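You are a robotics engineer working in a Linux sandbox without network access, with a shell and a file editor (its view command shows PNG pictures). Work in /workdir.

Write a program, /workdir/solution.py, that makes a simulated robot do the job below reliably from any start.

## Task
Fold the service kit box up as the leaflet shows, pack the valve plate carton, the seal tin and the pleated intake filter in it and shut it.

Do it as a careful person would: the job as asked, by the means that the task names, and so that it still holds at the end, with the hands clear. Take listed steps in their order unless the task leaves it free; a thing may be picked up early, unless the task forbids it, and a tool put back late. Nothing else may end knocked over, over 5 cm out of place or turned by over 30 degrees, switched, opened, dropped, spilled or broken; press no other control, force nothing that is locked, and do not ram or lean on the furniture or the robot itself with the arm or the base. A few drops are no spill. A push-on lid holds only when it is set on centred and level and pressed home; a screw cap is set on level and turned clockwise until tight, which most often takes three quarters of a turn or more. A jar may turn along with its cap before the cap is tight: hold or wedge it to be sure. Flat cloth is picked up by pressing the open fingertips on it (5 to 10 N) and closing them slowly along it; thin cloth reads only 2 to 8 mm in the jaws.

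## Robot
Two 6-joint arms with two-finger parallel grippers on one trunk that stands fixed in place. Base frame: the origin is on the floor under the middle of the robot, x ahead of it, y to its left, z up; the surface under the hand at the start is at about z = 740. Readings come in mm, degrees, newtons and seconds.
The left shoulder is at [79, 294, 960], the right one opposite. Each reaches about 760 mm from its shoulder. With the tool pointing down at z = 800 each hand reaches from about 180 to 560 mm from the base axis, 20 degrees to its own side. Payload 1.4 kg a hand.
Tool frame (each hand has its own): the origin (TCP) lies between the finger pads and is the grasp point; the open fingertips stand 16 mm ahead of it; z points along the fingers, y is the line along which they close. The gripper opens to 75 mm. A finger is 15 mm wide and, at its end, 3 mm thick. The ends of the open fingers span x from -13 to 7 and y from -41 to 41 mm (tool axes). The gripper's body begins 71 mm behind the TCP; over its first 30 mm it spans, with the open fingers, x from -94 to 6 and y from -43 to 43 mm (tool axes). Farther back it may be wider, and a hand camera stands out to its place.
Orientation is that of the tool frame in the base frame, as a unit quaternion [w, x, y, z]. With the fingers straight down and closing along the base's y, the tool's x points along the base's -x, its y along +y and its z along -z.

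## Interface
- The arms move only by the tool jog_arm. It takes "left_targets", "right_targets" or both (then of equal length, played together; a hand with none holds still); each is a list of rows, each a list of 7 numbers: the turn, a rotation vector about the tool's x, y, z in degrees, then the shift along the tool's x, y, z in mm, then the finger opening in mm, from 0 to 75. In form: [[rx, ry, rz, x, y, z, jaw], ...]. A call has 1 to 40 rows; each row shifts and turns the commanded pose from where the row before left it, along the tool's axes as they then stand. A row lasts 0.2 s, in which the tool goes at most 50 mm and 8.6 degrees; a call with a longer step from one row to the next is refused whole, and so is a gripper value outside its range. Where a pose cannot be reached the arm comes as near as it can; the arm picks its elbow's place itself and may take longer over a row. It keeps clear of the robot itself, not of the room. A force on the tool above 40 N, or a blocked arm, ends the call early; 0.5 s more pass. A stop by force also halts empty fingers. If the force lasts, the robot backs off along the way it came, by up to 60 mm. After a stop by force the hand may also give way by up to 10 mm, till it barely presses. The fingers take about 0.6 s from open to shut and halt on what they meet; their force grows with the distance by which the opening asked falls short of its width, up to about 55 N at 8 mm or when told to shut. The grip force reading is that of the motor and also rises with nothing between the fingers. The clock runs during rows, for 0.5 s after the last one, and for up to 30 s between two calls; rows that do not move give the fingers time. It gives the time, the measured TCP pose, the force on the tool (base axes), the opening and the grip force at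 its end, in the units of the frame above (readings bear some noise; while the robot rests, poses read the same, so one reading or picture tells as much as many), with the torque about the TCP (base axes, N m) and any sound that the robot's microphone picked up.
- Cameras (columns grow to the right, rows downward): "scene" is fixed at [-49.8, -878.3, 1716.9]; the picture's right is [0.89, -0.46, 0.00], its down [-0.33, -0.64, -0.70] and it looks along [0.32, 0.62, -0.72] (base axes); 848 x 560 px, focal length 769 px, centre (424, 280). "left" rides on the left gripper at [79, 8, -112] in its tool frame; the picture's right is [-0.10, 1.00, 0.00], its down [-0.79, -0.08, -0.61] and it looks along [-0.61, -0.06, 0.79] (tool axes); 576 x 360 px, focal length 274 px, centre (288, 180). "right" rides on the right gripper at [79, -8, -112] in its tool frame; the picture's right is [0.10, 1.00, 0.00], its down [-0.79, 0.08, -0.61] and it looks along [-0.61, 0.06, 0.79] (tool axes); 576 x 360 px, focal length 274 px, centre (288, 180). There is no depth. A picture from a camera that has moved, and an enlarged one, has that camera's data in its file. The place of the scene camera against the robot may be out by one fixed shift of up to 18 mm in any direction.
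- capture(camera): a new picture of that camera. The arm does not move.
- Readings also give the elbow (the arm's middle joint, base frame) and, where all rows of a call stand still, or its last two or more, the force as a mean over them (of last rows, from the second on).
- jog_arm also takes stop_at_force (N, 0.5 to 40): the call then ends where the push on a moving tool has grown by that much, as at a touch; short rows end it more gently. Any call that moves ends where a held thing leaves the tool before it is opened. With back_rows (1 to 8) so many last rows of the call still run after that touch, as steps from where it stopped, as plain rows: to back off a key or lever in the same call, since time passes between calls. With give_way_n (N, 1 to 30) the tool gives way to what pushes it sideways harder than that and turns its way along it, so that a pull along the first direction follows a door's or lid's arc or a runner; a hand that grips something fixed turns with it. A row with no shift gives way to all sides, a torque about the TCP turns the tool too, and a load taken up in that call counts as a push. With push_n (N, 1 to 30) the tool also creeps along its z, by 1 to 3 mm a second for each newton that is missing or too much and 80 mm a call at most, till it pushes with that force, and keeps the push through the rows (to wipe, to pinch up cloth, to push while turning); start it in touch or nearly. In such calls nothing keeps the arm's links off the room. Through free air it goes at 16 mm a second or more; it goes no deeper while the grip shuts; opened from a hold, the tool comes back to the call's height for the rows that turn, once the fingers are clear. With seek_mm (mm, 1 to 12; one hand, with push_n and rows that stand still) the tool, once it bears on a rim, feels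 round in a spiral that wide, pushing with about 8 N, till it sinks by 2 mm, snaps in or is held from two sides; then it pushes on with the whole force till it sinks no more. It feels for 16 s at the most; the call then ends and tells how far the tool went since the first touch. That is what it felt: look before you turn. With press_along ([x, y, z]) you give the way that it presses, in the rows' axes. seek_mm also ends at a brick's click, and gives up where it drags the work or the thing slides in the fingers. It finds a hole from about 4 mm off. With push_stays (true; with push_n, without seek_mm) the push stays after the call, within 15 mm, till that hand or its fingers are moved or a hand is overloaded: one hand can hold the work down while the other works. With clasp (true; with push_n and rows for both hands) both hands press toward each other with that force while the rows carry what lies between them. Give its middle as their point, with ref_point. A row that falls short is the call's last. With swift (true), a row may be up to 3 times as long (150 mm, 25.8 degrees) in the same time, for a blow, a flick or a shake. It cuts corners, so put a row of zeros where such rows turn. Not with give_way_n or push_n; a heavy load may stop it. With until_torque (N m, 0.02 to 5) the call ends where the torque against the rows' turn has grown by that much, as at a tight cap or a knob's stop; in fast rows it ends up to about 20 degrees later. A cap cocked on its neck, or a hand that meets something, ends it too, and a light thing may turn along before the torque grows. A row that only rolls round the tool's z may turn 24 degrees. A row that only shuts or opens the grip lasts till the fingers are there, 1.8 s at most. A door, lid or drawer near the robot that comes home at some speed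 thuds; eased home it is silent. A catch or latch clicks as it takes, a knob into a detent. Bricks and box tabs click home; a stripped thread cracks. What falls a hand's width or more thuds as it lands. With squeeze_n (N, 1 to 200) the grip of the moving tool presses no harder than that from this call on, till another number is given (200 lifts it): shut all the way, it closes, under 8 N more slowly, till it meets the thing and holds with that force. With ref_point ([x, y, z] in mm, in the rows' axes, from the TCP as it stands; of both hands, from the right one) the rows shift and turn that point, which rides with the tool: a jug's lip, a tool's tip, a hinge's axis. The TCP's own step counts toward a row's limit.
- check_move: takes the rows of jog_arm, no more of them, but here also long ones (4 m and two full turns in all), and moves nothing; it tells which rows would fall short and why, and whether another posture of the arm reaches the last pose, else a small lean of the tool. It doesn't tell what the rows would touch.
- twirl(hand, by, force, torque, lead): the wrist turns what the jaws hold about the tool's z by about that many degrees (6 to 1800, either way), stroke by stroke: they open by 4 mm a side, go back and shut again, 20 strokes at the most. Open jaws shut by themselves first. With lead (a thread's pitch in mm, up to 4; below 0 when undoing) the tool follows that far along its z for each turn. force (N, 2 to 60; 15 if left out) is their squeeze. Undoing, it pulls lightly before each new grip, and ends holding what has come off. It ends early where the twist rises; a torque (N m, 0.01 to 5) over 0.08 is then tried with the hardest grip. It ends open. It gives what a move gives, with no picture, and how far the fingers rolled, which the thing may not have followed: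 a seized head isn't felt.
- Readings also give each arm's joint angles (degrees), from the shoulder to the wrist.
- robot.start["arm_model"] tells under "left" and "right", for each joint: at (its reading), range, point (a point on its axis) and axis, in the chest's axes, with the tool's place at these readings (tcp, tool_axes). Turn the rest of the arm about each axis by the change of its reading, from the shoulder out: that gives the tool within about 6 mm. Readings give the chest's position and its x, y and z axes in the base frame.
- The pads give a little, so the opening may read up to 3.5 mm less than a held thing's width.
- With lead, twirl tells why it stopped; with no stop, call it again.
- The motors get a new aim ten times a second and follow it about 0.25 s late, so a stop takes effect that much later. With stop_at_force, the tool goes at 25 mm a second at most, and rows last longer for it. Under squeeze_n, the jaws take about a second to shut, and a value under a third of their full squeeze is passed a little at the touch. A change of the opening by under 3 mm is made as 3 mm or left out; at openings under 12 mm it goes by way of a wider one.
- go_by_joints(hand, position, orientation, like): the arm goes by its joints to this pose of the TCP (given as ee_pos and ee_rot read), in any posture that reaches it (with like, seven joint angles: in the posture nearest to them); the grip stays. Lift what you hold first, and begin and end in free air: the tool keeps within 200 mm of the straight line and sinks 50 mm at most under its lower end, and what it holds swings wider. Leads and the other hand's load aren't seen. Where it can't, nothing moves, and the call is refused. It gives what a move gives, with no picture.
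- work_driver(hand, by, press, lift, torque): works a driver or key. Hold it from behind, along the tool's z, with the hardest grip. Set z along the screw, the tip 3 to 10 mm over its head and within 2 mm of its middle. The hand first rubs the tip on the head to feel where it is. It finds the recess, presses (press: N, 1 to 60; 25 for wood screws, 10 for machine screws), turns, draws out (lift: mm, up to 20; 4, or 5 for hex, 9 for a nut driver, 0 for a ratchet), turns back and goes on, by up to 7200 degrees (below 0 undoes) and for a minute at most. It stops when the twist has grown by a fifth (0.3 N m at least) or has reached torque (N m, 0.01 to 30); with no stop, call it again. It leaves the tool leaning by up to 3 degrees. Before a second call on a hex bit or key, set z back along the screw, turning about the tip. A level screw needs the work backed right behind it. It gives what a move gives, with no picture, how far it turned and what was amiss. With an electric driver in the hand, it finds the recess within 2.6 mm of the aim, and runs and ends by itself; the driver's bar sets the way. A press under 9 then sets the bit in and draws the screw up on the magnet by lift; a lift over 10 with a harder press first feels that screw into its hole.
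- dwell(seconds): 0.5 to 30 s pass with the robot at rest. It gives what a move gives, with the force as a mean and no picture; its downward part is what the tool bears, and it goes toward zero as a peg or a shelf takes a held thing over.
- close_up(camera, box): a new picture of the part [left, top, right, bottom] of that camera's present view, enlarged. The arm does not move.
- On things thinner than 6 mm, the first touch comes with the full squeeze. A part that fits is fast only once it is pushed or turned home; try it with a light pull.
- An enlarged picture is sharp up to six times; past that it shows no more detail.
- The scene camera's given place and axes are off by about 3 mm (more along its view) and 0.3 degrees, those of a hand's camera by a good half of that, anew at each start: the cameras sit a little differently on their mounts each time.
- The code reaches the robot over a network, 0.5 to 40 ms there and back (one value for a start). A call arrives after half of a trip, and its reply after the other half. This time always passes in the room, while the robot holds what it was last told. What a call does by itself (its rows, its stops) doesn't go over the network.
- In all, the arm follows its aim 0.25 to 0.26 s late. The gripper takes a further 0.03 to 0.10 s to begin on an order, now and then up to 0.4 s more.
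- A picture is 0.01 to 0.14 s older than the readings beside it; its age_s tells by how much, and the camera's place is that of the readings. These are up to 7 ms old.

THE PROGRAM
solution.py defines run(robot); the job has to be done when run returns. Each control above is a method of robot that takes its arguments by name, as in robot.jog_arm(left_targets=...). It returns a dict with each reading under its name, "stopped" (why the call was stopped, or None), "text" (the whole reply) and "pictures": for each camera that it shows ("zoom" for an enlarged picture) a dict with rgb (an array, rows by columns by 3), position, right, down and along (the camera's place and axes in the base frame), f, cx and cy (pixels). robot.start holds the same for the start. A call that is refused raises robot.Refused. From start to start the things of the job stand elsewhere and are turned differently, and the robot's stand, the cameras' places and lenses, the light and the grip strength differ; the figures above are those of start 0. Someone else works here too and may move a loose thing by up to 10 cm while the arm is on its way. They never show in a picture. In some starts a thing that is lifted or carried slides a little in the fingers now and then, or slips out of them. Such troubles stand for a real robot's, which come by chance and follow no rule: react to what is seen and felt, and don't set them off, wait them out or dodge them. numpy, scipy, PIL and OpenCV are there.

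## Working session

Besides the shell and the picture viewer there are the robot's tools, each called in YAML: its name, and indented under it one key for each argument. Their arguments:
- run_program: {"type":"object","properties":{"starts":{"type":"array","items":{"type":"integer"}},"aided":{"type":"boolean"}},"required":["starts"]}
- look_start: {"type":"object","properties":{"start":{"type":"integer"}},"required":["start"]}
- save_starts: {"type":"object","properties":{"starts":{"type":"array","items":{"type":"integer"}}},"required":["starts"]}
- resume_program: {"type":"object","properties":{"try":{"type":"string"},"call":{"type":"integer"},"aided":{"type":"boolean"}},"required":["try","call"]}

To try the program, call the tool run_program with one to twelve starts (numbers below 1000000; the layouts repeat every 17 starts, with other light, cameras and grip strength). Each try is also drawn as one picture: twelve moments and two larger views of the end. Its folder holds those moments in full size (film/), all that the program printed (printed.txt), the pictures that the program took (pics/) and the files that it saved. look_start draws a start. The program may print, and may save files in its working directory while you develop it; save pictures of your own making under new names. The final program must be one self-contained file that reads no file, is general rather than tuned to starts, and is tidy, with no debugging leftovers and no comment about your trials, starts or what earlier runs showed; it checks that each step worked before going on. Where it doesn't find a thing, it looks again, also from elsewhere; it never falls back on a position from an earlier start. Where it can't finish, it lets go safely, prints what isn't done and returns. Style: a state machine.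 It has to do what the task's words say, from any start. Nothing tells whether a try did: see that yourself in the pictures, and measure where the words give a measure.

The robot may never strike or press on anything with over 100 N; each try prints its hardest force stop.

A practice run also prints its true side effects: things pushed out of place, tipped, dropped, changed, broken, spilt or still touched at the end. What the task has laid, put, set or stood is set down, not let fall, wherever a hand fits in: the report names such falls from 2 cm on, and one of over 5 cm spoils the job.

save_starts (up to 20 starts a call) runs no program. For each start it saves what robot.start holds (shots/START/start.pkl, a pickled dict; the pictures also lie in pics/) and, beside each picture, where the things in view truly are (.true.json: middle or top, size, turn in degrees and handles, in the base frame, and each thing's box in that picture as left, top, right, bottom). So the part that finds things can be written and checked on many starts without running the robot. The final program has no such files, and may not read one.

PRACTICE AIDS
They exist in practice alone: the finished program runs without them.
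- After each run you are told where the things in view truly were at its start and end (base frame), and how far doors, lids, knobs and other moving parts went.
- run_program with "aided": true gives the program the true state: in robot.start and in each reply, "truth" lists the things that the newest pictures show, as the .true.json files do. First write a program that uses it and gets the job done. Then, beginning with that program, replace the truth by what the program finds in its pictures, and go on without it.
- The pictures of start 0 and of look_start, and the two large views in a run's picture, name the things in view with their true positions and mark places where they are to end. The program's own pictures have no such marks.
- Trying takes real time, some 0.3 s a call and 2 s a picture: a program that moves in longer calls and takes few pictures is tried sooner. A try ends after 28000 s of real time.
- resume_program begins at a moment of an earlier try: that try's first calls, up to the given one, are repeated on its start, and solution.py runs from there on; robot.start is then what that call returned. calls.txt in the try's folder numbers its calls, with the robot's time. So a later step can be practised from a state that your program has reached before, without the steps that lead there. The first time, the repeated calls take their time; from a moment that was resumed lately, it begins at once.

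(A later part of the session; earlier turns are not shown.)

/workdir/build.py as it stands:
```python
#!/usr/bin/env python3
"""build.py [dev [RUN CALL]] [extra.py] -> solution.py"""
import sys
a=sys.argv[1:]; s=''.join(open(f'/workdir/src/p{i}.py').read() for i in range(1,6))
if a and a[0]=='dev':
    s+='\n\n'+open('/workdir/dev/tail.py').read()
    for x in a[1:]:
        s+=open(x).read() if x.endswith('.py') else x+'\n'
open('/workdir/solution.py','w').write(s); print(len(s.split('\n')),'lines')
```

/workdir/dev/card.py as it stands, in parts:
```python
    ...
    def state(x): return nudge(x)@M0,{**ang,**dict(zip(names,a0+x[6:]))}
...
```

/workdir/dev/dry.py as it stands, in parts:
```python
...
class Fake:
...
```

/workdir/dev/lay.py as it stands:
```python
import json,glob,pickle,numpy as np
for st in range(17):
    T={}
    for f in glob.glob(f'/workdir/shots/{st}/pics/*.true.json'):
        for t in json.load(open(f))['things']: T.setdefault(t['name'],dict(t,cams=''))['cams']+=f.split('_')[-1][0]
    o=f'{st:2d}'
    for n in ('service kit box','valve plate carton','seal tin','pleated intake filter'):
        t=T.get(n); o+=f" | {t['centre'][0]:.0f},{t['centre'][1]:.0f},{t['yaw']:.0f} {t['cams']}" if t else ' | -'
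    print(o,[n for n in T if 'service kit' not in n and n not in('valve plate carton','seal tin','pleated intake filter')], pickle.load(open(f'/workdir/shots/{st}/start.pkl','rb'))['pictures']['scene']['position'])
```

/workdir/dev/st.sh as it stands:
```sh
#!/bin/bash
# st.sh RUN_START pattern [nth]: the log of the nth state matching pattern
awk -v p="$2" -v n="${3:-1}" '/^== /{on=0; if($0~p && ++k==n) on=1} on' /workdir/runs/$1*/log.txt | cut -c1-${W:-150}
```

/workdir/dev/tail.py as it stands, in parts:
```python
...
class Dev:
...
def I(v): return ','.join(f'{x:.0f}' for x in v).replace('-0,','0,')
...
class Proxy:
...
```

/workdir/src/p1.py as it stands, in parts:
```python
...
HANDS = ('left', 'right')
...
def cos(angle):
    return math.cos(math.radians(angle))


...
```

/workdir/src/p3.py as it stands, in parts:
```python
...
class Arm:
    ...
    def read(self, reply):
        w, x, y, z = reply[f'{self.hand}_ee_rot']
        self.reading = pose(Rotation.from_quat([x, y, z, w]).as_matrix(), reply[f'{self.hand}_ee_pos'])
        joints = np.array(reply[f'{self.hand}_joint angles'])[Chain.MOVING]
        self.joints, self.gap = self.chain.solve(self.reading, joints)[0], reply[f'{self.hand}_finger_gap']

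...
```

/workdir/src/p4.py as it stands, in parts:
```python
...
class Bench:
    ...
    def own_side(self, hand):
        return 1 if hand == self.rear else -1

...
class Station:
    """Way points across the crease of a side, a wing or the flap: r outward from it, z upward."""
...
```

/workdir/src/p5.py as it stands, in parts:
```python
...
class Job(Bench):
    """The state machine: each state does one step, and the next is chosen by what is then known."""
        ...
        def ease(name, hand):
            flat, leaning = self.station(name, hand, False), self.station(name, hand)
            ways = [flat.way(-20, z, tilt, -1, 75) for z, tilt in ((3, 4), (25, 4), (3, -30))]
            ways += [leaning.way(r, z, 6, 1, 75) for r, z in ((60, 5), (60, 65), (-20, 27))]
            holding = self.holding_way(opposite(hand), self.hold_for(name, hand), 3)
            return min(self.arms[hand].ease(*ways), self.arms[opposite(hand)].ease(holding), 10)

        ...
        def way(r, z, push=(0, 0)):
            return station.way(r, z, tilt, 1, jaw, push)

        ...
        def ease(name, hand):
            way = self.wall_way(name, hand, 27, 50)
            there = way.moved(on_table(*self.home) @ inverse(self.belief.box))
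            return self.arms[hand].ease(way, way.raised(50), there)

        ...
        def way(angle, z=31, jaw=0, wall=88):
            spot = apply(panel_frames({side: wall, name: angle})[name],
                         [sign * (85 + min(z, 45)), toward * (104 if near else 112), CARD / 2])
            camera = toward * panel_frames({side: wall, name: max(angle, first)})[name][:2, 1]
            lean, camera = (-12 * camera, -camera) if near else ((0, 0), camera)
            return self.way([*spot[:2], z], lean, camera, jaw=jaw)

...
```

```bash
cd /workdir
for s in 5 6 7 11 13; do echo "-- $s"; awk '/^== /{on=($0~/fold side/)} on' runs/077_start$s/log.txt | grep -B3 -A1 "wait" | grep -v "^--" | cut -c1-110 | awk '/side.=1[0-9][0-9]/||/wait/{print; k=1; next} k{print; k=0}' | cut -d' ' -f2,4-; done
```

```text
-- 5
42 wait |
43 r[132,39,69] e[-2,-3,-1] g74 | side+=40
49 r[69,40,31] e[-4,-2,1] f[-5,0,-1] g75 | side+=118
50 r[63,39,26] e[-1,-3,2] f[-2,0,-3] g75 | side+=134
51 wait |
52 r[99,40,70] e[-3,-2,-0] g74 | side+=76
99 wait |
100 r[-131,45,65] e[1,3,-5] g74 | side-=44
107 r[-74,44,26] e[-7,2,-1] f[3,0,-3] g75 | side-=113
108 r[-69,44,23] e[-4,2,-1] f[3,0,-4] g75 | side-=127
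109 r[-69,45,23] e[-5,3,-1] f[2,0,-4] g75 |
110 wait |
111 r[-106,43,68] e[-2,1,-2] g74 | side-=73
-- 6
43 wait |
44 r[-130,44,64] e[3,2,-6] g75 | side-=42
52 r[-69,45,24] e[-4,3,-0] f[4,0,-3] g75 | side-=123
53 r[-69,45,24] e[-5,3,1] f[2,0,-4] g75 |
54 r[-69,45,23] e[-5,3,0] f[2,0,-4] g75 | side-=125
55 wait |
56 r[-105,44,65] e[0,2,-5] g75 | side-=72
63 r[-69,44,25] e[1,2,-4] f[4,0,-2] g75 | side-=125
64 r[-68,44,23] e[-4,2,0] f[2,0,-4] g75 | side-=130
65 wait |
66 r[-105,44,68] e[-2,2,-2] g75 | side-=76
111 wait |
112 r[132,42,70] e[0,0,0] g75 | side+=43
120 r[68,41,27] e[0,-1,0] f[-4,0,-2] g75 | side+=130
121 r[66,41,25] e[2,-1,2] f[-2,0,-4] g75 | side+=135
122 r[66,41,25] e[2,-1,2] f[-2,0,-4] g75 |
123 wait | fe+=-4 be+=-4
124 r[105,43,68] e[1,1,-2] g75 | side+=78 fe+=-1 be+=-1
-- 7
65 wait |
66 r[-131,45,62] e[1,3,-8] g75 | side-=44
72 r[-76,44,29] e[4,2,-4] f[5,0,-0] g75 | side-=108
73 r[-66,44,24] e[1,2,-3] f[4,0,-2] g75 | side-=131
74 wait |
75 r[-104,44,65] e[-1,2,-5] g75 | side-=74
122 wait |
123 l[130,-42,70] e[-2,0,-0] g75 | side+=44
129 l[71,-39,32] e[-4,3,0] f[-5,0,-1] g75 | side+=117
130 l[64,-40,27] e[-1,2,2] f[-3,0,-3] g75 | side+=134
131 wait |
132 l[103,-42,69] e[-1,0,-1] g75 | side+=76
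-- 11
75 wait |
76 r[135,-43,64] e[2,-1,-6] g75 | side+=43
86 r[70,-46,26] e[1,-4,-1] f[-4,0,-2] g75 | side+=120
87 r[67,-46,24] e[3,-4,1] f[-2,0,-4] g75 | side+=129
88 r[65,-46,23] e[1,-4,-0] f[-2,0,-4] g75 | side+=134
89 wait |
90 r[105,-42,70] e[2,0,-0] g75 | side+=76
138 wait |
139 l[-137,40,69] e[0,-2,-1] g75 | side-=37
148 l[-76,40,34] e[3,-2,1] f[5,0,-0] g75 | side-=107
149 l[-67,40,29] e[2,-2,2] f[4,0,-2] g75 | side-=127
150 l[-64,41,26] e[0,-1,3] f[2,0,-4] g75 | side-=135
151 wait | fe-=-3 be-=-3
152 l[-102,42,70] e[1,0,-0] g75 | side-=77
-- 13
97 wait |
98 r[133,-44,66] e[0,-2,-4] g75 | side+=44
105 r[74,-48,28] e[-5,-6,-4] f[-5,0,-0] g75 | side+=110
106 r[66,-48,24] e[0,-6,-1] f[-3,0,-3] g75 | side+=129
107 wait | side+=132
108 r[104,-45,67] e[2,-3,-3] g75 | side+=74
157 wait | side-=70
158 r[-136,-46,68] e[1,-4,-2] g75 | side-=35
168 r[-73,-45,31] e[1,-3,0] f[5,0,-1] g75 | side-=115
169 r[-65,-45,26] e[1,-3,0] f[3,0,-3] g75 | side-=134
170 wait |
171 r[-103,-46,66] e[0,-4,-4] g75 | side-=76
```

```bash
cd /workdir && grep -n "^==\|TROUBLE" runs/077_start10/log.txt | head -24 | cut -c1-150; W=160 dev/st.sh 077_start10 "fold side" 2 | head -50
```

```text
1:== 0 t=0 survey
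10:== 6 t=4 move_aside carton items [('carton', '234,-472,83'), ('tin', '356,177,0'), ('filter', '446,177,0')]
27:== 27 t=36 move_aside tin items [('carton', '270,-500,0'), ('tin', '356,177,0'), ('filter', '446,177,0')]
42:== 43 t=61 move_aside filter items [('carton', '270,-500,0'), ('tin', '350,240,0'), ('filter', '446,177,0')]
56:== 59 t=81 pry side- right
75:== 80 t=113 fold side- right
120:== 130 t=174 fold side- right
161:== 176 t=229 fold side- right
202:== 220 t=282 fold side- right
243:== 263 t=334 fold side- right
284:== 306 t=385 fold side- right
325:== 348 t=436 fold side- right
366:== 392 t=488 fold side- right
== 130 t=174 fold side- right
 131 fold:1309 r[-143,39,69] e[-3,-3,1] g75 |
  look 132 r 116/0 box-1,5,-1
 133 stroke:1336 r[-127,42,17] e[1,0,-3] g75 |
 137 stroke:1339 r[-116,44,12] e[4,2,-9] f[1,0,0] g75 |
 138 stroke:1343 r[-98,43,21] e[7,1,-9] f[3,0,-0] g75 | side-=68
 139 stroke:1343 r[-87,42,23] e[1,0,-11] f[5,0,0] g75 | side-=82 fe-=-6
 140 stroke:1343 r[-87,42,23] e[-7,0,-10] f[5,0,-0] g75 |
 141 stroke:1343 r[-84,44,23] e[-4,2,-10] f[6,0,-0] g75 | box=270,-131,741,176
 142 stroke:1343 r[-83,44,23] e[-4,2,-10] f[7,0,-1] g75 |
 143 stroke:1343 r[-82,44,23] e[-5,2,-9] f[8,0,-1] g75 |
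 144 stroke:1343 r[-79,46,22] e[-3,4,-9] f[9,0,-2] g75 |
 145 stroke:1343 r[-80,45,23] e[-9,3,-6] f[7,0,-2] g75 |
 146 stroke:1343 r[-77,47,23] e[-5,5,-7] f[8,0,-2] g75 | box=267,-132,741,174
 147 stroke:1343 r[-77,48,22] e[-7,6,-6] f[7,0,-3] g75 |
 148 stroke:1343 r[-77,47,22] e[-9,5,-5] f[7,0,-4] g75 | side-=83
 149 stroke:1343 r[-77,47,22] e[-9,5,-5] f[7,0,-4] g75 |
 150 stroke:1343 r[-78,47,22] e[-9,5,-5] f[7,0,-4] g75 |
 151 stroke:1343 r[-77,48,22] e[-7,6,-6] f[7,0,-3] g75 |
 152 stroke:1349 wait |
 153 stroke:1353 r[-118,41,63] e[-2,-1,-7] g75 | side-=48 fe-=-1
  look 154 r 97/3 box5,7,1 side-=53(48)
 155 stroke:1336 r[-123,42,21] e[1,0,-3] g75 |
 159 stroke:1339 r[-111,46,15] e[5,4,-10] f[0,0,0] g75 |
 160 stroke:1343 r[-95,45,22] e[6,3,-9] f[3,0,-0] g75 | side-=68
 161 stroke:1343 r[-82,45,24] e[4,3,-10] f[6,0,0] g75 | side-=83 fe-=-4
 162 stroke:1343 r[-82,44,24] e[-9,2,-7] f[5,0,-1] g75 |
 163 stroke:1343 r[-81,44,24] e[-8,2,-7] f[5,0,-2] g75 |
 164 stroke:1343 r[-80,45,24] e[-7,3,-7] f[6,0,-2] g75 | fe-=-6
 165 stroke:1343 r[-79,45,24] e[-8,3,-6] f[7,0,-2] g75 |
 166 stroke:1343 r[-79,45,23] e[-7,3,-6] f[8,0,-3] g75 |
 167 stroke:1343 r[-77,45,23] e[-6,3,-6] f[8,0,-3] g75 |
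 168 stroke:1343 r[-77,45,23] e[-7,3,-6] f[7,0,-3] g75 |
 169 stroke:1343 r[-77,45,23] e[-7,3,-6] f[7,0,-3] g75 |
 170 stroke:1343 r[-77,45,23] e[-7,3,-6] f[7,0,-3] g75 |
 171 stroke:1343 r[-77,45,23] e[-8,3,-5] f[7,0,-4] g75 |
 172 stroke:1343 r[-77,45,23] e[-8,3,-5] f[7,0,-4] g75 |
 173 stroke:1343 r[-77,45,23] e[-9,3,-5] f[7,0,-4] g75 |
 174 stroke:1349 wait |
 175 stroke:1353 r[-119,42,64] e[-3,0,-6] g75 | side-=48 fe-=-1
  look 176 r 102/2 box5,7,1 side-=54(48)
```

```bash
cd /workdir && python dev/lay.py 2>/dev/null | head -20; python build.py dev >/dev/null; cat > /tmp/l4.py <<'E'
import sys; sys.argv=['x','']
src=open('/workdir/dev/dry.py').read().split("OFF=[")[0]; exec(src)
for st in range(17):
    f=Fake(st); Dev.truth={}; j=Job(Proxy(f)); t=Dev.truth['service kit box']; j.belief.state[j.belief.PLACE]=*t['centre'][:2],t['yaw']
    if cos(t['yaw'])>0: j.near,j.front,j.rear=-1,'right','left'
    o=f"{st} {I(j.belief.place)}"
    for name in ('side+','side-'):
        for hand in HANDS:
            o+=f" | {name[-1]}{hand[0]}"
            for along in (42,58):
                S=Station(j,hand,name,along*j.own_side(hand),0); a=j.arms[hand]
                e=[a.ease(S.way(-20,3,t,-1,75)) for t in (4,-12,-22)]
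                o+=' '+I(e)
    print(o)
E
python /tmp/l4.py
```

```text
 0 | 354,42,173 srl | 424,-407,165 srl | - | 465,257,-92 srl [] [ -49.8 -878.3 1716.9]
 1 | 353,-59,165 srl | 449,-418,100 srl | 325,203,-12 srl | 482,158,-19 srl [] [ 139.8  660.  1125. ]
 2 | 328,17,-162 srl | 322,-381,70 srl | 227,267,28 srl | 412,248,58 srl [] [ 120.1  746.9 1091.5]
 3 | 418,14,-178 srl | 608,-255,-49 srl | 483,266,86 srl | 422,343,15 srl [] [ -20.6 1219.1 1914.6]
 4 | 529,46,-164 srl | 410,-447,-93 srl | 461,317,-37 srl | 580,330,173 srl [] [ 178.4  157.9 1854.3]
 5 | 403,43,177 srl | 317,-491,-99 srl | 386,296,155 srl | 474,399,150 srl [] [  83.3 1087.2 1536. ]
 6 | 384,-87,168 srl | 414,-471,103 srl | 338,272,96 srl | 457,211,125 srl [] [ -41.3 -791.4 1230.3]
 7 | 354,-6,158 srl | 268,-383,-140 srl | 272,253,45 srl | 493,283,-54 srl [] [ -13.4 -622.5 1552.9]
 8 | 467,-16,166 srl | 529,-448,149 srl | 359,323,-147 srl | 512,214,-92 srl [] [ 239.8 -321.4 1757.7]
 9 | 318,-4,164 srl | 433,-431,-84 srl | 223,225,145 srl | 423,209,-81 srl [] [ 237.9 1159.7 1914.4]
10 | 280,-128,-179 srl | 223,-487,178 srl | 355,180,101 srl | 445,178,-106 srl [] [-181.3 -160.5 2097.4]
11 | 397,-147,-31 srl | 313,-492,-112 srl | 488,253,-161 srl | 261,148,-36 srl [] [  13.9  -43.3 1767.7]
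12 | 389,83,180 srl | 466,-392,-173 srl | 345,322,12 srl | 435,335,116 srl [] [  77.3  -42.9 1748.5]
13 | 315,-67,-6 srl | 510,-363,-6 srl | 539,183,-40 srl | 357,286,142 srl [] [  82.    45.5 2074.6]
14 | 420,-27,-153 srl | 523,-523,-40 srl | 357,250,-17 srl | 434,339,108 srl [] [   6.7 -776.1 1412.5]
15 | 455,34,154 srl | 340,-411,-173 srl | 300,337,-147 srl | 535,376,-46 srl [] [ 129.3 -137.4 1811.6]
16 | 459,-34,-178 srl | 540,-422,66 srl | 525,221,13 srl | 608,147,64 srl [] [ 220.5 -215.  1727.2]
0 354,42,173 | +l -2,13,25 -1,14,25 | +r -2,14,25 -3,13,24 | -l 25,25,25 25,25,25 | -r 5,25,25 18,25,25
1 353,-59,165 | +l 0,15,21 2,17,23 | +r 1,15,25 -2,13,24 | -l -30,25,25 -43,25,25 | -r 25,25,25 25,25,25
2 328,17,-162 | +l -8,4,15 -8,1,13 | +r -8,3,15 -8,6,17 | -l 25,25,25 25,25,25 | -r 13,25,25 19,25,25
3 418,14,-178 | +l 25,25,24 25,25,25 | +r 25,25,19 25,25,21 | -l -35,25,25 -31,25,25 | -r -56,19,25 -49,25,25
4 529,46,-164 | +l 25,20,-6 25,23,6 | +r 25,-27,-64 25,2,-56 | -l -83,-33,-13 -81,-25,9 | -r -152,-98,-66 -149,-94,-62
5 403,43,177 | +l 22,25,25 23,25,25 | +r 22,25,19 22,25,22 | -l -9,25,25 8,25,25 | -r -55,15,25 -47,24,25
6 384,-87,168 | +l 14,25,11 16,25,14 | +r 15,25,25 13,25,25 | -l -72,-11,25 -72,-13,25 | -r 25,25,25 25,25,25
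7 354,-6,158 | +l 4,18,25 7,21,25 | +r 5,19,25 2,16,25 | -l -13,25,25 -2,25,25 | -r 25,25,25 25,25,25
8 467,-16,166 | +l 25,25,5 25,25,7 | +r 25,25,16 25,25,19 | -l -95,-24,16 -93,-21,21 | -r -63,1,25 -55,16,25
9 318,-4,164 | +l -8,-2,9 -8,0,11 | +r -8,-2,10 -8,-4,7 | -l 24,25,25 25,25,25 | -r 25,25,25 25,25,25
10 280,-128,-179 | +l -11,-8,-3 -12,-8,-3 | +r -9,-8,-3 -9,-8,-3 | -l -15,25,25 -9,25,25 | -r 25,25,25 25,25,25
11 397,-147,-31 | +l -109,-76,-28 -110,-76,-19 | +r 25,25,25 25,25,25 | -l 25,12,-91 25,15,-32 | -r 25,25,25 21,25,25
12 389,83,180 | +l 15,25,25 15,25,25 | +r 15,25,14 15,25,17 | -l 25,25,25 25,25,25 | -r -69,-15,25 -61,6,25
13 315,-67,-6 | +l -12,25,25 11,25,25 | +r 25,25,25 25,25,25 | -l -8,-6,6 -8,-6,6 | -r -8,-6,6 -8,-7,5
14 420,-27,-153 | +l 25,25,25 25,25,25 | +r 25,25,20 25,25,21 | -l -11,25,25 5,25,25 | -r -44,25,25 -42,25,25
15 455,34,154 | +l 25,25,15 25,25,15 | +r 25,24,15 25,25,20 | -l -71,10,25 -71,12,25 | -r -58,-19,16 -48,8,25
16 459,-34,-178 | +l 25,24,6 25,25,10 | +r 25,25,17 25,25,18 | -l -84,-22,12 -80,-17,21 | -r -65,12,25 -60,19,25
```

```bash
cd /workdir && cat dev/vt.py | head -40; ls runs/081_start5/pics | head -20; grep -c FAILED runs/07[67]*/log.txt
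```

```text
# offline vision test on survey pickles / start pictures
import sys,pickle,glob,time,json
exec(''.join(open(f'/workdir/src/p{i}.py').read() for i in (1,2)))
np.set_printoptions(precision=1,suppress=True,linewidth=170)
class A:
    def __init__(s,start,h):
        s.chain=Chain(start,h); w,x,y,z=start[h+'_ee_rot']; T=pose(Rotation.from_quat([x,y,z,w]).as_matrix(),start[h+'_ee_pos'])
        s.joints=s.last_seen=s.chain.solve(T,s.chain.zero)[0]; s.mount=inverse(T)@Picture(h,start['pictures'][h]).read; s.errors=np.zeros(6); s.lens=s.mount
NAMES={'carton':'valve plate carton','tin':'seal tin','filter':'pleated intake filter'}
def test(tag,start,pics,truth):
    arms={h:A(start,h) for h in HANDS}; b=Belief(arms); t=truth['service kit box']; print('==',tag)
    for h in HANDS: arms[h].lens=true_mount(arms[h].mount,[Picture(h,d) for g,d in pics if g==h])
    for h,d in pics:
        t0=time.time(); p=Picture(h,d); ok=b.update(p); r,w=p.agreement(*b.view(p,b.state)); t1=time.time()
        o=f'{h[0]} {int(ok)} {r.sum()}/{w.sum()} box err {np.r_[b.place[:2]-t["centre"][:2],wrap(b.place[2]-t["yaw"])]} {t1-t0:.1f}s'
        for n in ITEMS:
            F=p.sightings(n); f=F and F[0]; o+=' +%d'%(len(F)-1) if len(F)>1 else ''
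            if f and NAMES[n] in truth: tt=truth[NAMES[n]]; o+=f' {n} {(f[0][:2]-tt["centre"][:2]).round()}'+(f'{(f[0][2]-tt["yaw"]+90)%180-90:.0f}' if n=='carton' else '')
        print(o,f'{time.time()-t1:.1f}s')
if __name__=='__main__':
  if sys.argv[1]=='s':
    for f in sorted(glob.glob('/workdir/runs/074*/survey.pkl')): test(f,*pickle.load(open(f,'rb')))
  else:
    for st in range(17):
        s=pickle.load(open(f'/workdir/shots/{st}/start.pkl','rb')); T={t['name']:t for t in json.load(open(f'/workdir/shots/{st}/pics/000_scene.true.json'))['things']}
        test(st,s,[(h,s['pictures'][h]) for h in HANDS[::-1]],T)
209_left.json
209_left.png
211_left.json
211_left.png
214_right.json
214_right.png
229_right.json
229_right.png
234_left.json
234_left.png
248_left.json
248_left.png
250_left.json
250_left.png
runs/076_start11/log.txt:7
runs/076_start5/log.txt:6
runs/076_start6/log.txt:0
runs/076_start7/log.txt:0
runs/077_start10/log.txt:0
runs/077_start11/log.txt:24
runs/077_start13/log.txt:20
runs/077_start5/log.txt:0
runs/077_start6/log.txt:1
runs/077_start7/log.txt:39
```

```bash
cd /workdir && wc -l src/*.py dev/*.py && cat src/p1.py
```

```text
   228 src/p1.py
   402 src/p2.py
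   246 src/p3.py
   182 src/p4.py
   597 src/p5.py
   118 dev/card.py
   151 dev/core.py
    16 dev/cov.py
    67 dev/dbg.py
    53 dev/dry.py
     3 dev/ed.py
    33 dev/ft.py
     8 dev/jl.py
   194 dev/job.py
     9 dev/lay.py
     9 dev/lg.py
   107 dev/lib.py
    29 dev/off.py
   145 dev/rig.py
    15 dev/sv.py
     8 dev/t1.py
    14 dev/t2.py
    15 dev/t3.py
    18 dev/t4.py
    21 dev/t5.py
    97 dev/tail.py
    26 dev/vt.py
  2811 total
"""Fold the service kit box, pack the carton, the tin and the filter in it and shut it.

Lengths are in mm, angles in degrees and forces in N. The box's frame lies on the table under the
middle of its bottom, with +y toward the lid and -y toward the front wall.
"""
import collections
import contextlib
import copy
import itertools
import math
import re

import cv2
import numpy as np
from scipy.spatial.transform import Rotation

HANDS = ('left', 'right')
TABLE = 740.0
TIP = np.array([0, 0, 16.0])  # the fingertips' middle in the tool frame


class Trouble(Exception):
    """A step did not go as planned."""


def require(ok, why):
    if not ok:
        raise Trouble(why)


# ---------------------------------------------------------------- geometry

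def sin(angle):
    return math.sin(math.radians(angle))


def cos(angle):
    return math.cos(math.radians(angle))


def slope(rise, run):
    return math.degrees(math.atan2(rise, run))


def wrap(angle):
    return (angle + 180) % 360 - 180


def norm(v):
    return float(np.linalg.norm(v))


def unit(v):
    return np.asarray(v, float) / norm(v)


def turn(rotvec):
    return Rotation.from_rotvec(np.radians(rotvec)).as_matrix()


def turn_between(a, b):
    """The rotation vector from pose a to pose b, in a's axes."""
    return np.degrees(Rotation.from_matrix(a[:3, :3].T @ b[:3, :3]).as_rotvec())


def pose(rotation, position):
    result = np.eye(4)
    result[:3, :3], result[:3, 3] = rotation, position
    return result


def pose_from_axes(axes, position):
    return pose(Rotation.from_matrix(np.column_stack(axes)).as_matrix(), position)


def on_table(x, y, yaw):
    return pose(turn([0, 0, yaw]), [x, y, TABLE])


def about(point, rotvec):
    rotation = turn(rotvec)
    return pose(rotation, point - rotation @ np.asarray(point, float))


def inverse(frame):
    return pose(frame[:3, :3].T, -frame[:3, :3].T @ frame[:3, 3])


def apply(frame, points):
    return np.asarray(points, float) @ frame[:3, :3].T + frame[:3, 3]


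def shifted(frame, shift):
    return pose(frame[:3, :3], frame[:3, 3] + shift)


def blend(a, b, t):
    return pose(a[:3, :3] @ turn(t * turn_between(a, b)), a[:3, 3] + t * (b[:3, 3] - a[:3, 3]))


def at_height(outline, z):
    return np.c_[outline, np.full(len(outline), z)]


class Chain:
    """One arm's kinematics, by its six moving joints."""

    MOVING = [0, 1, 3, 4, 5, 6]

    def __init__(self, start, hand):
        model, chest = start['arm_model'][hand], np.array(start['chest position'])
        self.zero = np.array(model['at'])[self.MOVING]
        self.points = np.array(model['point'])[self.MOVING] + chest
        self.axes = np.array([unit(model['axis'][i]) for i in self.MOVING])
        self.low, self.high = np.array(model['range'])[self.MOVING].T
        self.tool = pose_from_axes(model['tool_axes'], model['tcp'] + chest)

    def links(self, joints):
        """The tool's pose and its Jacobian (shift, then turn, per radian)."""
        turns = turn(self.axes * (joints - self.zero)[:, None])
        link, points, axes = np.eye(4), [], []
        for point, axis, rotation in zip(self.points, self.axes, turns):
            points.append(apply(link, point))
            axes.append(link[:3, :3] @ axis)
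            link = link @ pose(rotation, point - rotation @ point)
        tool = link @ self.tool
        return tool, np.c_[np.cross(axes, tool[:3, 3] - points), axes].T

    def forward(self, joints):
        return self.links(joints)[0]

    def solve(self, goal, joints, offset=0):
        """The joints, from these on, that come nearest to the goal, and by how much they miss."""
        for _ in range(40):
            tool, jacobian = self.links(joints + offset)
            swing = tool[:3, :3] @ np.radians(turn_between(tool, goal))
            error = np.r_[goal[:3, 3] - tool[:3, 3], 200 * swing]
            if norm(error) < 0.05:
                break
            jacobian[3:] *= 200
            normal = jacobian.T @ jacobian + 100 * np.eye(6)
            step = np.degrees(np.linalg.solve(normal, jacobian.T @ error))
            joints = np.clip(joints + step * min(1, 20 / abs(step).max()), self.low, self.high)
        return joints, norm(error)


# ---------------------------------------------------------------- the blank and the items

def both_halves(right):
    return right + mirrored(right)


def mirrored(outline):
    return [(-x, y) for x, y in outline[::-1]]


CARD = 3.0
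SIDE = [(86.5, -68.2), (135, -68.2), (135, 68.2), (86.5, 68.2)]
FRONT_EAR = [(90, -68.2), (90, -127), (123.3, -127), (133.2, -107.2), (133.2, -68.2)]
BACK_EAR = [(90, 68.2), (133.2, 68.2), (133.2, 105), (123.3, 124.8), (90, 124.8)]
WING = [(82, 127), (91, 128.7), (98.5, 134), (106.5, 143), (114.5, 155), (122.3, 171),
        (122.3, 232.3), (82, 248)]
INNER = [(30, -172), (32, -175), (63, -175), (65, -172), (81, -172), (84.3, -126.6)]

# name: the panel that it hangs on, a point on its crease, the crease's axis, its flat outline
PANELS = {
    'base': (None, (0, 0), (1, 0), both_halves([(86.5, -71.6), (86.5, 71.6)])),
    'front': ('base', (0, -71.6), (-1, 0), both_halves([(87.8, -119.6), (87.8, -71.6)])),
    'top': ('front', (0, -119.6), (-1, 0), both_halves([(84.5, -126.6), (84.5, -119.6)])),
    'inner': ('top', (0, -126.6), (-1, 0), both_halves(INNER)),
    'back': ('base', (0, 71.6), (1, 0), both_halves([(87, 71.6), (87, 120.5)])),
    'lid': ('back', (0, 119.7), (1, 0), both_halves([(83, 119.7), (83, 254.5)])),
    'flap': ('lid', (0, 252.4), (1, 0), both_halves([(78, 252.4), (65.6, 294.2)])),
    'side+': ('base', (86.5, 0), (0, -1), SIDE),
    'side-': ('base', (-86.5, 0), (0, 1), mirrored(SIDE)),
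    'front ear+': ('side+', (111, -68.2), (-1, 0), FRONT_EAR),
    'front ear-': ('side-', (-111, -68.2), (-1, 0), mirrored(FRONT_EAR)),
    'back ear+': ('side+', (111, 68.2), (1, 0), BACK_EAR),
    'back ear-': ('side-', (-111, 68.2), (1, 0), mirrored(BACK_EAR)),
    'wing+': ('lid', (82, 186), (0, -1), WING),
    'wing-': ('lid', (-82, 186), (0, 1), mirrored(WING)),
}
CREASES = list(PANELS)[1:]


def signed(name, sign):
    return name + ('+' if sign > 0 else '-')


def disc(radius):
    return [(radius * cos(a), radius * sin(a)) for a in range(0, 360, 15)]


# name: outline from above, height, width between the fingers
ITEMS = {
    'carton': ([(46, 29), (-46, 29), (-46, -29), (46, -29)], 18, 58),
    'tin': (disc(26.5), 20, 53),
    'filter': (disc(23), 22, 46),
}


def panel_frames(angles):
    """Where each panel's flat outline goes in the box's frame at these crease angles."""
    frames = {'base': np.eye(4)}
    for name in CREASES:
        parent, point, axis, _ = PANELS[name]
        bend = np.array([*axis, 0.0]) * angles.get(name, 0)
        frames[name] = frames[parent] @ about([*point, CARD / 2], bend)
    return frames


def carried_by(name):
    """A panel and all that hang on it."""
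    return [name] + [m for child in CREASES if PANELS[child][0] == name for m in carried_by(child)]


def along_outline(outline, spacing):
    """Evenly spaced points along an outline, and its direction at each."""
    corners, points, directions = at_height(outline, 0), [], []
    for a, b in zip(corners, corners[1:]):
        count = int(norm(b - a) / spacing)
        points += [a + (b - a) * (i + 0.5) / count for i in range(count)]
        directions += [unit(b - a)] * count
    return np.array(points), np.array(directions)


EDGES = {name: along_outline(panel[3] + panel[3][:1], 4) for name, panel in PANELS.items()}
MOVES_WITH = np.array([[name in carried_by(crease) for crease in CREASES] for name in PANELS])
```

```bash
cd /workdir && cat src/p4.py
```

```text
# ---------------------------------------------------------------- basic moves at the bench

class Bench:
    """What is known of the things on the table, and the basic moves among them."""

    # where a hand surveys from: x, y to its own side, lean, how far it looks to its own side
    OUTLOOKS = [(255, 230, 4, 0), (360, 230, 12, 0), (300, 160, 6, 50), (330, 330, 14, 0),
                (400, 410, 12, 50), (400, 410, 12, -70)]
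    GRID = np.dstack([*np.meshgrid(np.arange(150, 700, 10), np.arange(-700, 701, 10)),
                      np.full((141, 55), TABLE)])

    def __init__(self, robot):
        self.rig = Rig(robot)
        self.arms = self.rig.arms
        self.belief = Belief(self.arms)
        self.items, self.packed, self.surveyed = {}, set(), False
        self.bare = np.zeros(self.GRID.shape[:2], bool)  # where the mat has been seen
        self.doing = dict.fromkeys(HANDS)  # 'parked', or how that hand holds the card down
        self.near = 1  # the sign of the box's x that faces the robot
        self.front, self.rear = HANDS  # the hands on the side of the front wall and of the lid

    def own_side(self, hand):
        return 1 if hand == self.rear else -1

    def way(self, spot, lean=(0, 0), camera=None, push=(0, 0, 0), jaw=None, finger=None, gap=None,
            frame=None):
        """A way point in the box's frame, or in another.

        The hand's top leans toward +x and +y by lean, and its camera stands toward camera, else
        toward the robot. At spot is the fingertip on the side of finger, else the middle of both.
        """
        frame = self.belief.box if frame is None else frame
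        z = -unit([*np.tan(np.radians(lean)), 1])
        y = unit(np.cross(z, [*((self.near, 0) if camera is None else camera), 0]))
        axes, point = np.column_stack([np.cross(y, z), y, z]), TIP
        if finger is not None:
            point = TIP + [0, np.sign(y[:2] @ finger) * (jaw if gap is None else gap) / 2, 0]
        return Way(frame @ pose(axes, spot - axes @ point), point, frame[:3, :3] @ push, jaw)

    def upright(self, x, y, z, lean=0, yaw=0):
        return self.way([x, y, z], (-lean, 0), (-cos(yaw), -sin(yaw)), jaw=75, frame=on_table(0, 0, 0))

    def go(self, hand, *ways, **options):
        self.doing[hand] = None
        self.rig.move({hand: ways}, **options)

    def card_points(self):
        frames = panel_frames(self.belief.angles)
        return np.vstack([apply(self.belief.box @ frames[name], EDGES[name][0]) for name in PANELS])

    def cleared(self, arm, joints, card, jaw=None):
        """The way point at these joints, raised clear of the box, the items and the stand."""
        tool = arm.tool(joints)
        tips = apply(tool, [TIP + [0, 37, 0], TIP - [0, 37, 0]])
        away = np.linalg.norm(card[:, :2] - tips.mean(0)[:2], axis=1)
        height = max(TABLE + np.interp(tool[0, 3], [260, 300], [75, 45]),
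                     (card[:, 2] + 22 - np.maximum(away - 80, 0)).max())
        tool[2, 3] += max(0, height - tips[:, 2].min())
        return Way(arm.tool(arm.solve(tool, joints)[0]), jaw=jaw)

    def fly(self, hand, way, rest=2, speed=40):
        """Up, across by the joints and down to a way point."""
        arm, card = self.arms[hand], self.card_points()
        first, last = arm.wanted, arm.reach(way.tool)
        between = np.linspace(first, last, 2 + int(abs(last - first).max() / 9))[1:]
        path = [self.cleared(arm, joints, card, way.jaw) for joints in between]
        unload = [arm.way()] if arm.push.any() else []
        self.go(hand, *unload, self.cleared(arm, first, card), *path, way, speed=speed, swing=8.4,
                rest=rest)

    def park(self, hand):
        if self.doing[hand] != 'parked':
            self.fly(hand, self.upright(290, 380 if hand == 'left' else -380, 170), rest=0)
            self.doing[hand] = 'parked'

    def look(self, hand):
        """Bring the belief up to date; if the box is not recognised, look from higher up."""
        if not self.belief.update(self.rig.picture(hand)):
            way = self.arms[hand].way()
            self.go(hand, way.raised(90), rest=2)
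            require(self.belief.update(self.rig.picture(hand)), 'the box is not to be seen')

    def hover(self, hand, way):
        """Fly to a way point by the box and look, till the hand is there by what it sees."""
        for _ in range(3):
            box = self.belief.box
            self.fly(hand, way)
            self.look(hand)
            way = way.moved(self.belief.box @ inverse(box))
            require(norm((self.belief.box - box)[:3, 3]) < 35, 'the box has moved')
            if norm(way.spot - self.arms[hand].spot) < 12:
                return
        raise Trouble(f'the {hand} hand does not get to the box')

    def holding_way(self, hand, hold, z, force=0):
        """The hand leans to its own side, and toward or away from the robot if the arm needs it."""
        (x, y, lean), side = hold, 1 if hand == 'left' else -1
        frame = on_table(*apply(self.belief.box, [x, y, 0])[:2], 0)

        def way(tilt, z, force=0):
            push = -force * np.array([tilt / 140, side * lean / 140, 1])
            return self.way([0, 0, z], (tilt, side * lean), (-1, 0), push, 0, frame=frame)

        tilt = max((0, 12, -12, -24), key=lambda t: min(8, self.arms[hand].ease(way(t, 3), way(t, 75))))
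        return way(tilt, z, force)

    def hold(self, hand, hold, force=20):
        """Hold the card down with shut fingers; hold is x, y and their lean to the hand's side."""
        if self.doing[hand] != hold:
            self.hover(hand, self.holding_way(hand, hold, 75))
            self.go(hand, self.holding_way(hand, hold, 24), speed=20, rest=2)
            self.rig.settle(hand)
            self.go(hand, *[self.holding_way(hand, hold, 3, f) for f in (0, 6)], speed=4, rest=1)
            self.go(hand, self.holding_way(hand, hold, 3, force))
            self.doing[hand] = hold

    def approach(self, hand, way, hold=None):
        """Bring a hand to a way point, with the other holding the card down, or else parked."""
        other = opposite(hand)
        if hold is None or self.doing[other] != hold:
            self.park(other)
            if hold:
                self.fly(hand, way, rest=0)
                self.hold(other, hold)
        self.hover(hand, way)

    def survey(self):
        """Look over the table with both hands till the box and all loose items are found."""
        first = not self.belief.found
        pictures = [Picture(hand, self.rig.robot.start['pictures'][hand]) for hand in HANDS * first]
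        for hand in HANDS * (not first):
            self.park(hand)
        self.items, seen, looked = {}, set(), []
        for i, (x, y, lean, yaw) in enumerate(self.OUTLOOKS):
            self.doing = dict.fromkeys(HANDS)
            with contextlib.suppress(Trouble):
                self.rig.move({'left': [self.upright(x, y, 250, lean, yaw)],
                               'right': [self.upright(x, -y, 250, lean, -yaw)]}, 45, 8, rest=2)
            pictures += [self.rig.picture(hand) for hand in HANDS]
            if i == 0:
                continue
            for arm in self.arms.values() if first and i == 1 else ():
                arm.lens = true_mount(arm.mount, [p for p in pictures if p.hand == arm.hand])
            seen |= {picture.hand for picture in pictures if self.belief.update(picture)}
            looked, pictures = looked + pictures, []
            if len(seen) == 2 and self.find_items(looked):
                break
        require(len(seen) == 2, 'the box is not to be seen')
        if not self.surveyed and cos(self.belief.place[2]) > 0:
            self.near, self.front, self.rear = -1, 'right', 'left'
        self.surveyed = True

    def find_items(self, pictures):
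        """Note where the mat is bare and where the loose items lie. Returns whether all were seen."""
        sightings = {name: [] for name in ITEMS if name not in self.packed}
        for picture in pictures:
            picture.camera = self.belief.camera(picture, self.belief.state)
            self.bare |= picture.from_above(picture.mat, self.GRID) > 0.5
            for name, seen in sightings.items():
                seen += picture.sightings(name)
        self.items = {name: max(seen, key=lambda sighting: sighting[1])[0]
                      for name, seen in sightings.items() if seen}
        return len(self.items) == len(sightings)


class Station:
    """Way points across the crease of a side, a wing or the flap: r outward from it, z upward."""

    def __init__(self, bench, hand, name, along, lean=0):
        _, point, axis, outline = PANELS[name]
        self.bench, self.out = bench, np.array([-axis[1], axis[0]])
        self.origin = point * abs(self.out) + along * np.abs(axis)
        self.width = ((outline - self.origin) @ self.out).max()
        self.camera = np.array([bench.near, 0] if name == 'flap' else [0, bench.own_side(hand)])
        self.lean = lean * self.camera

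    def way(self, r, z, tilt, finger, jaw, push=(0, 0), gap=None):
        """The hand's top tilts outward; finger is 1 for the outer tip, -1 the inner, 0 between."""
        return self.bench.way([*(self.origin + r * self.out), z], self.lean + tilt * self.out,
                              self.camera, [*(push[0] * self.out), push[1]], jaw, finger * self.out, gap)
```

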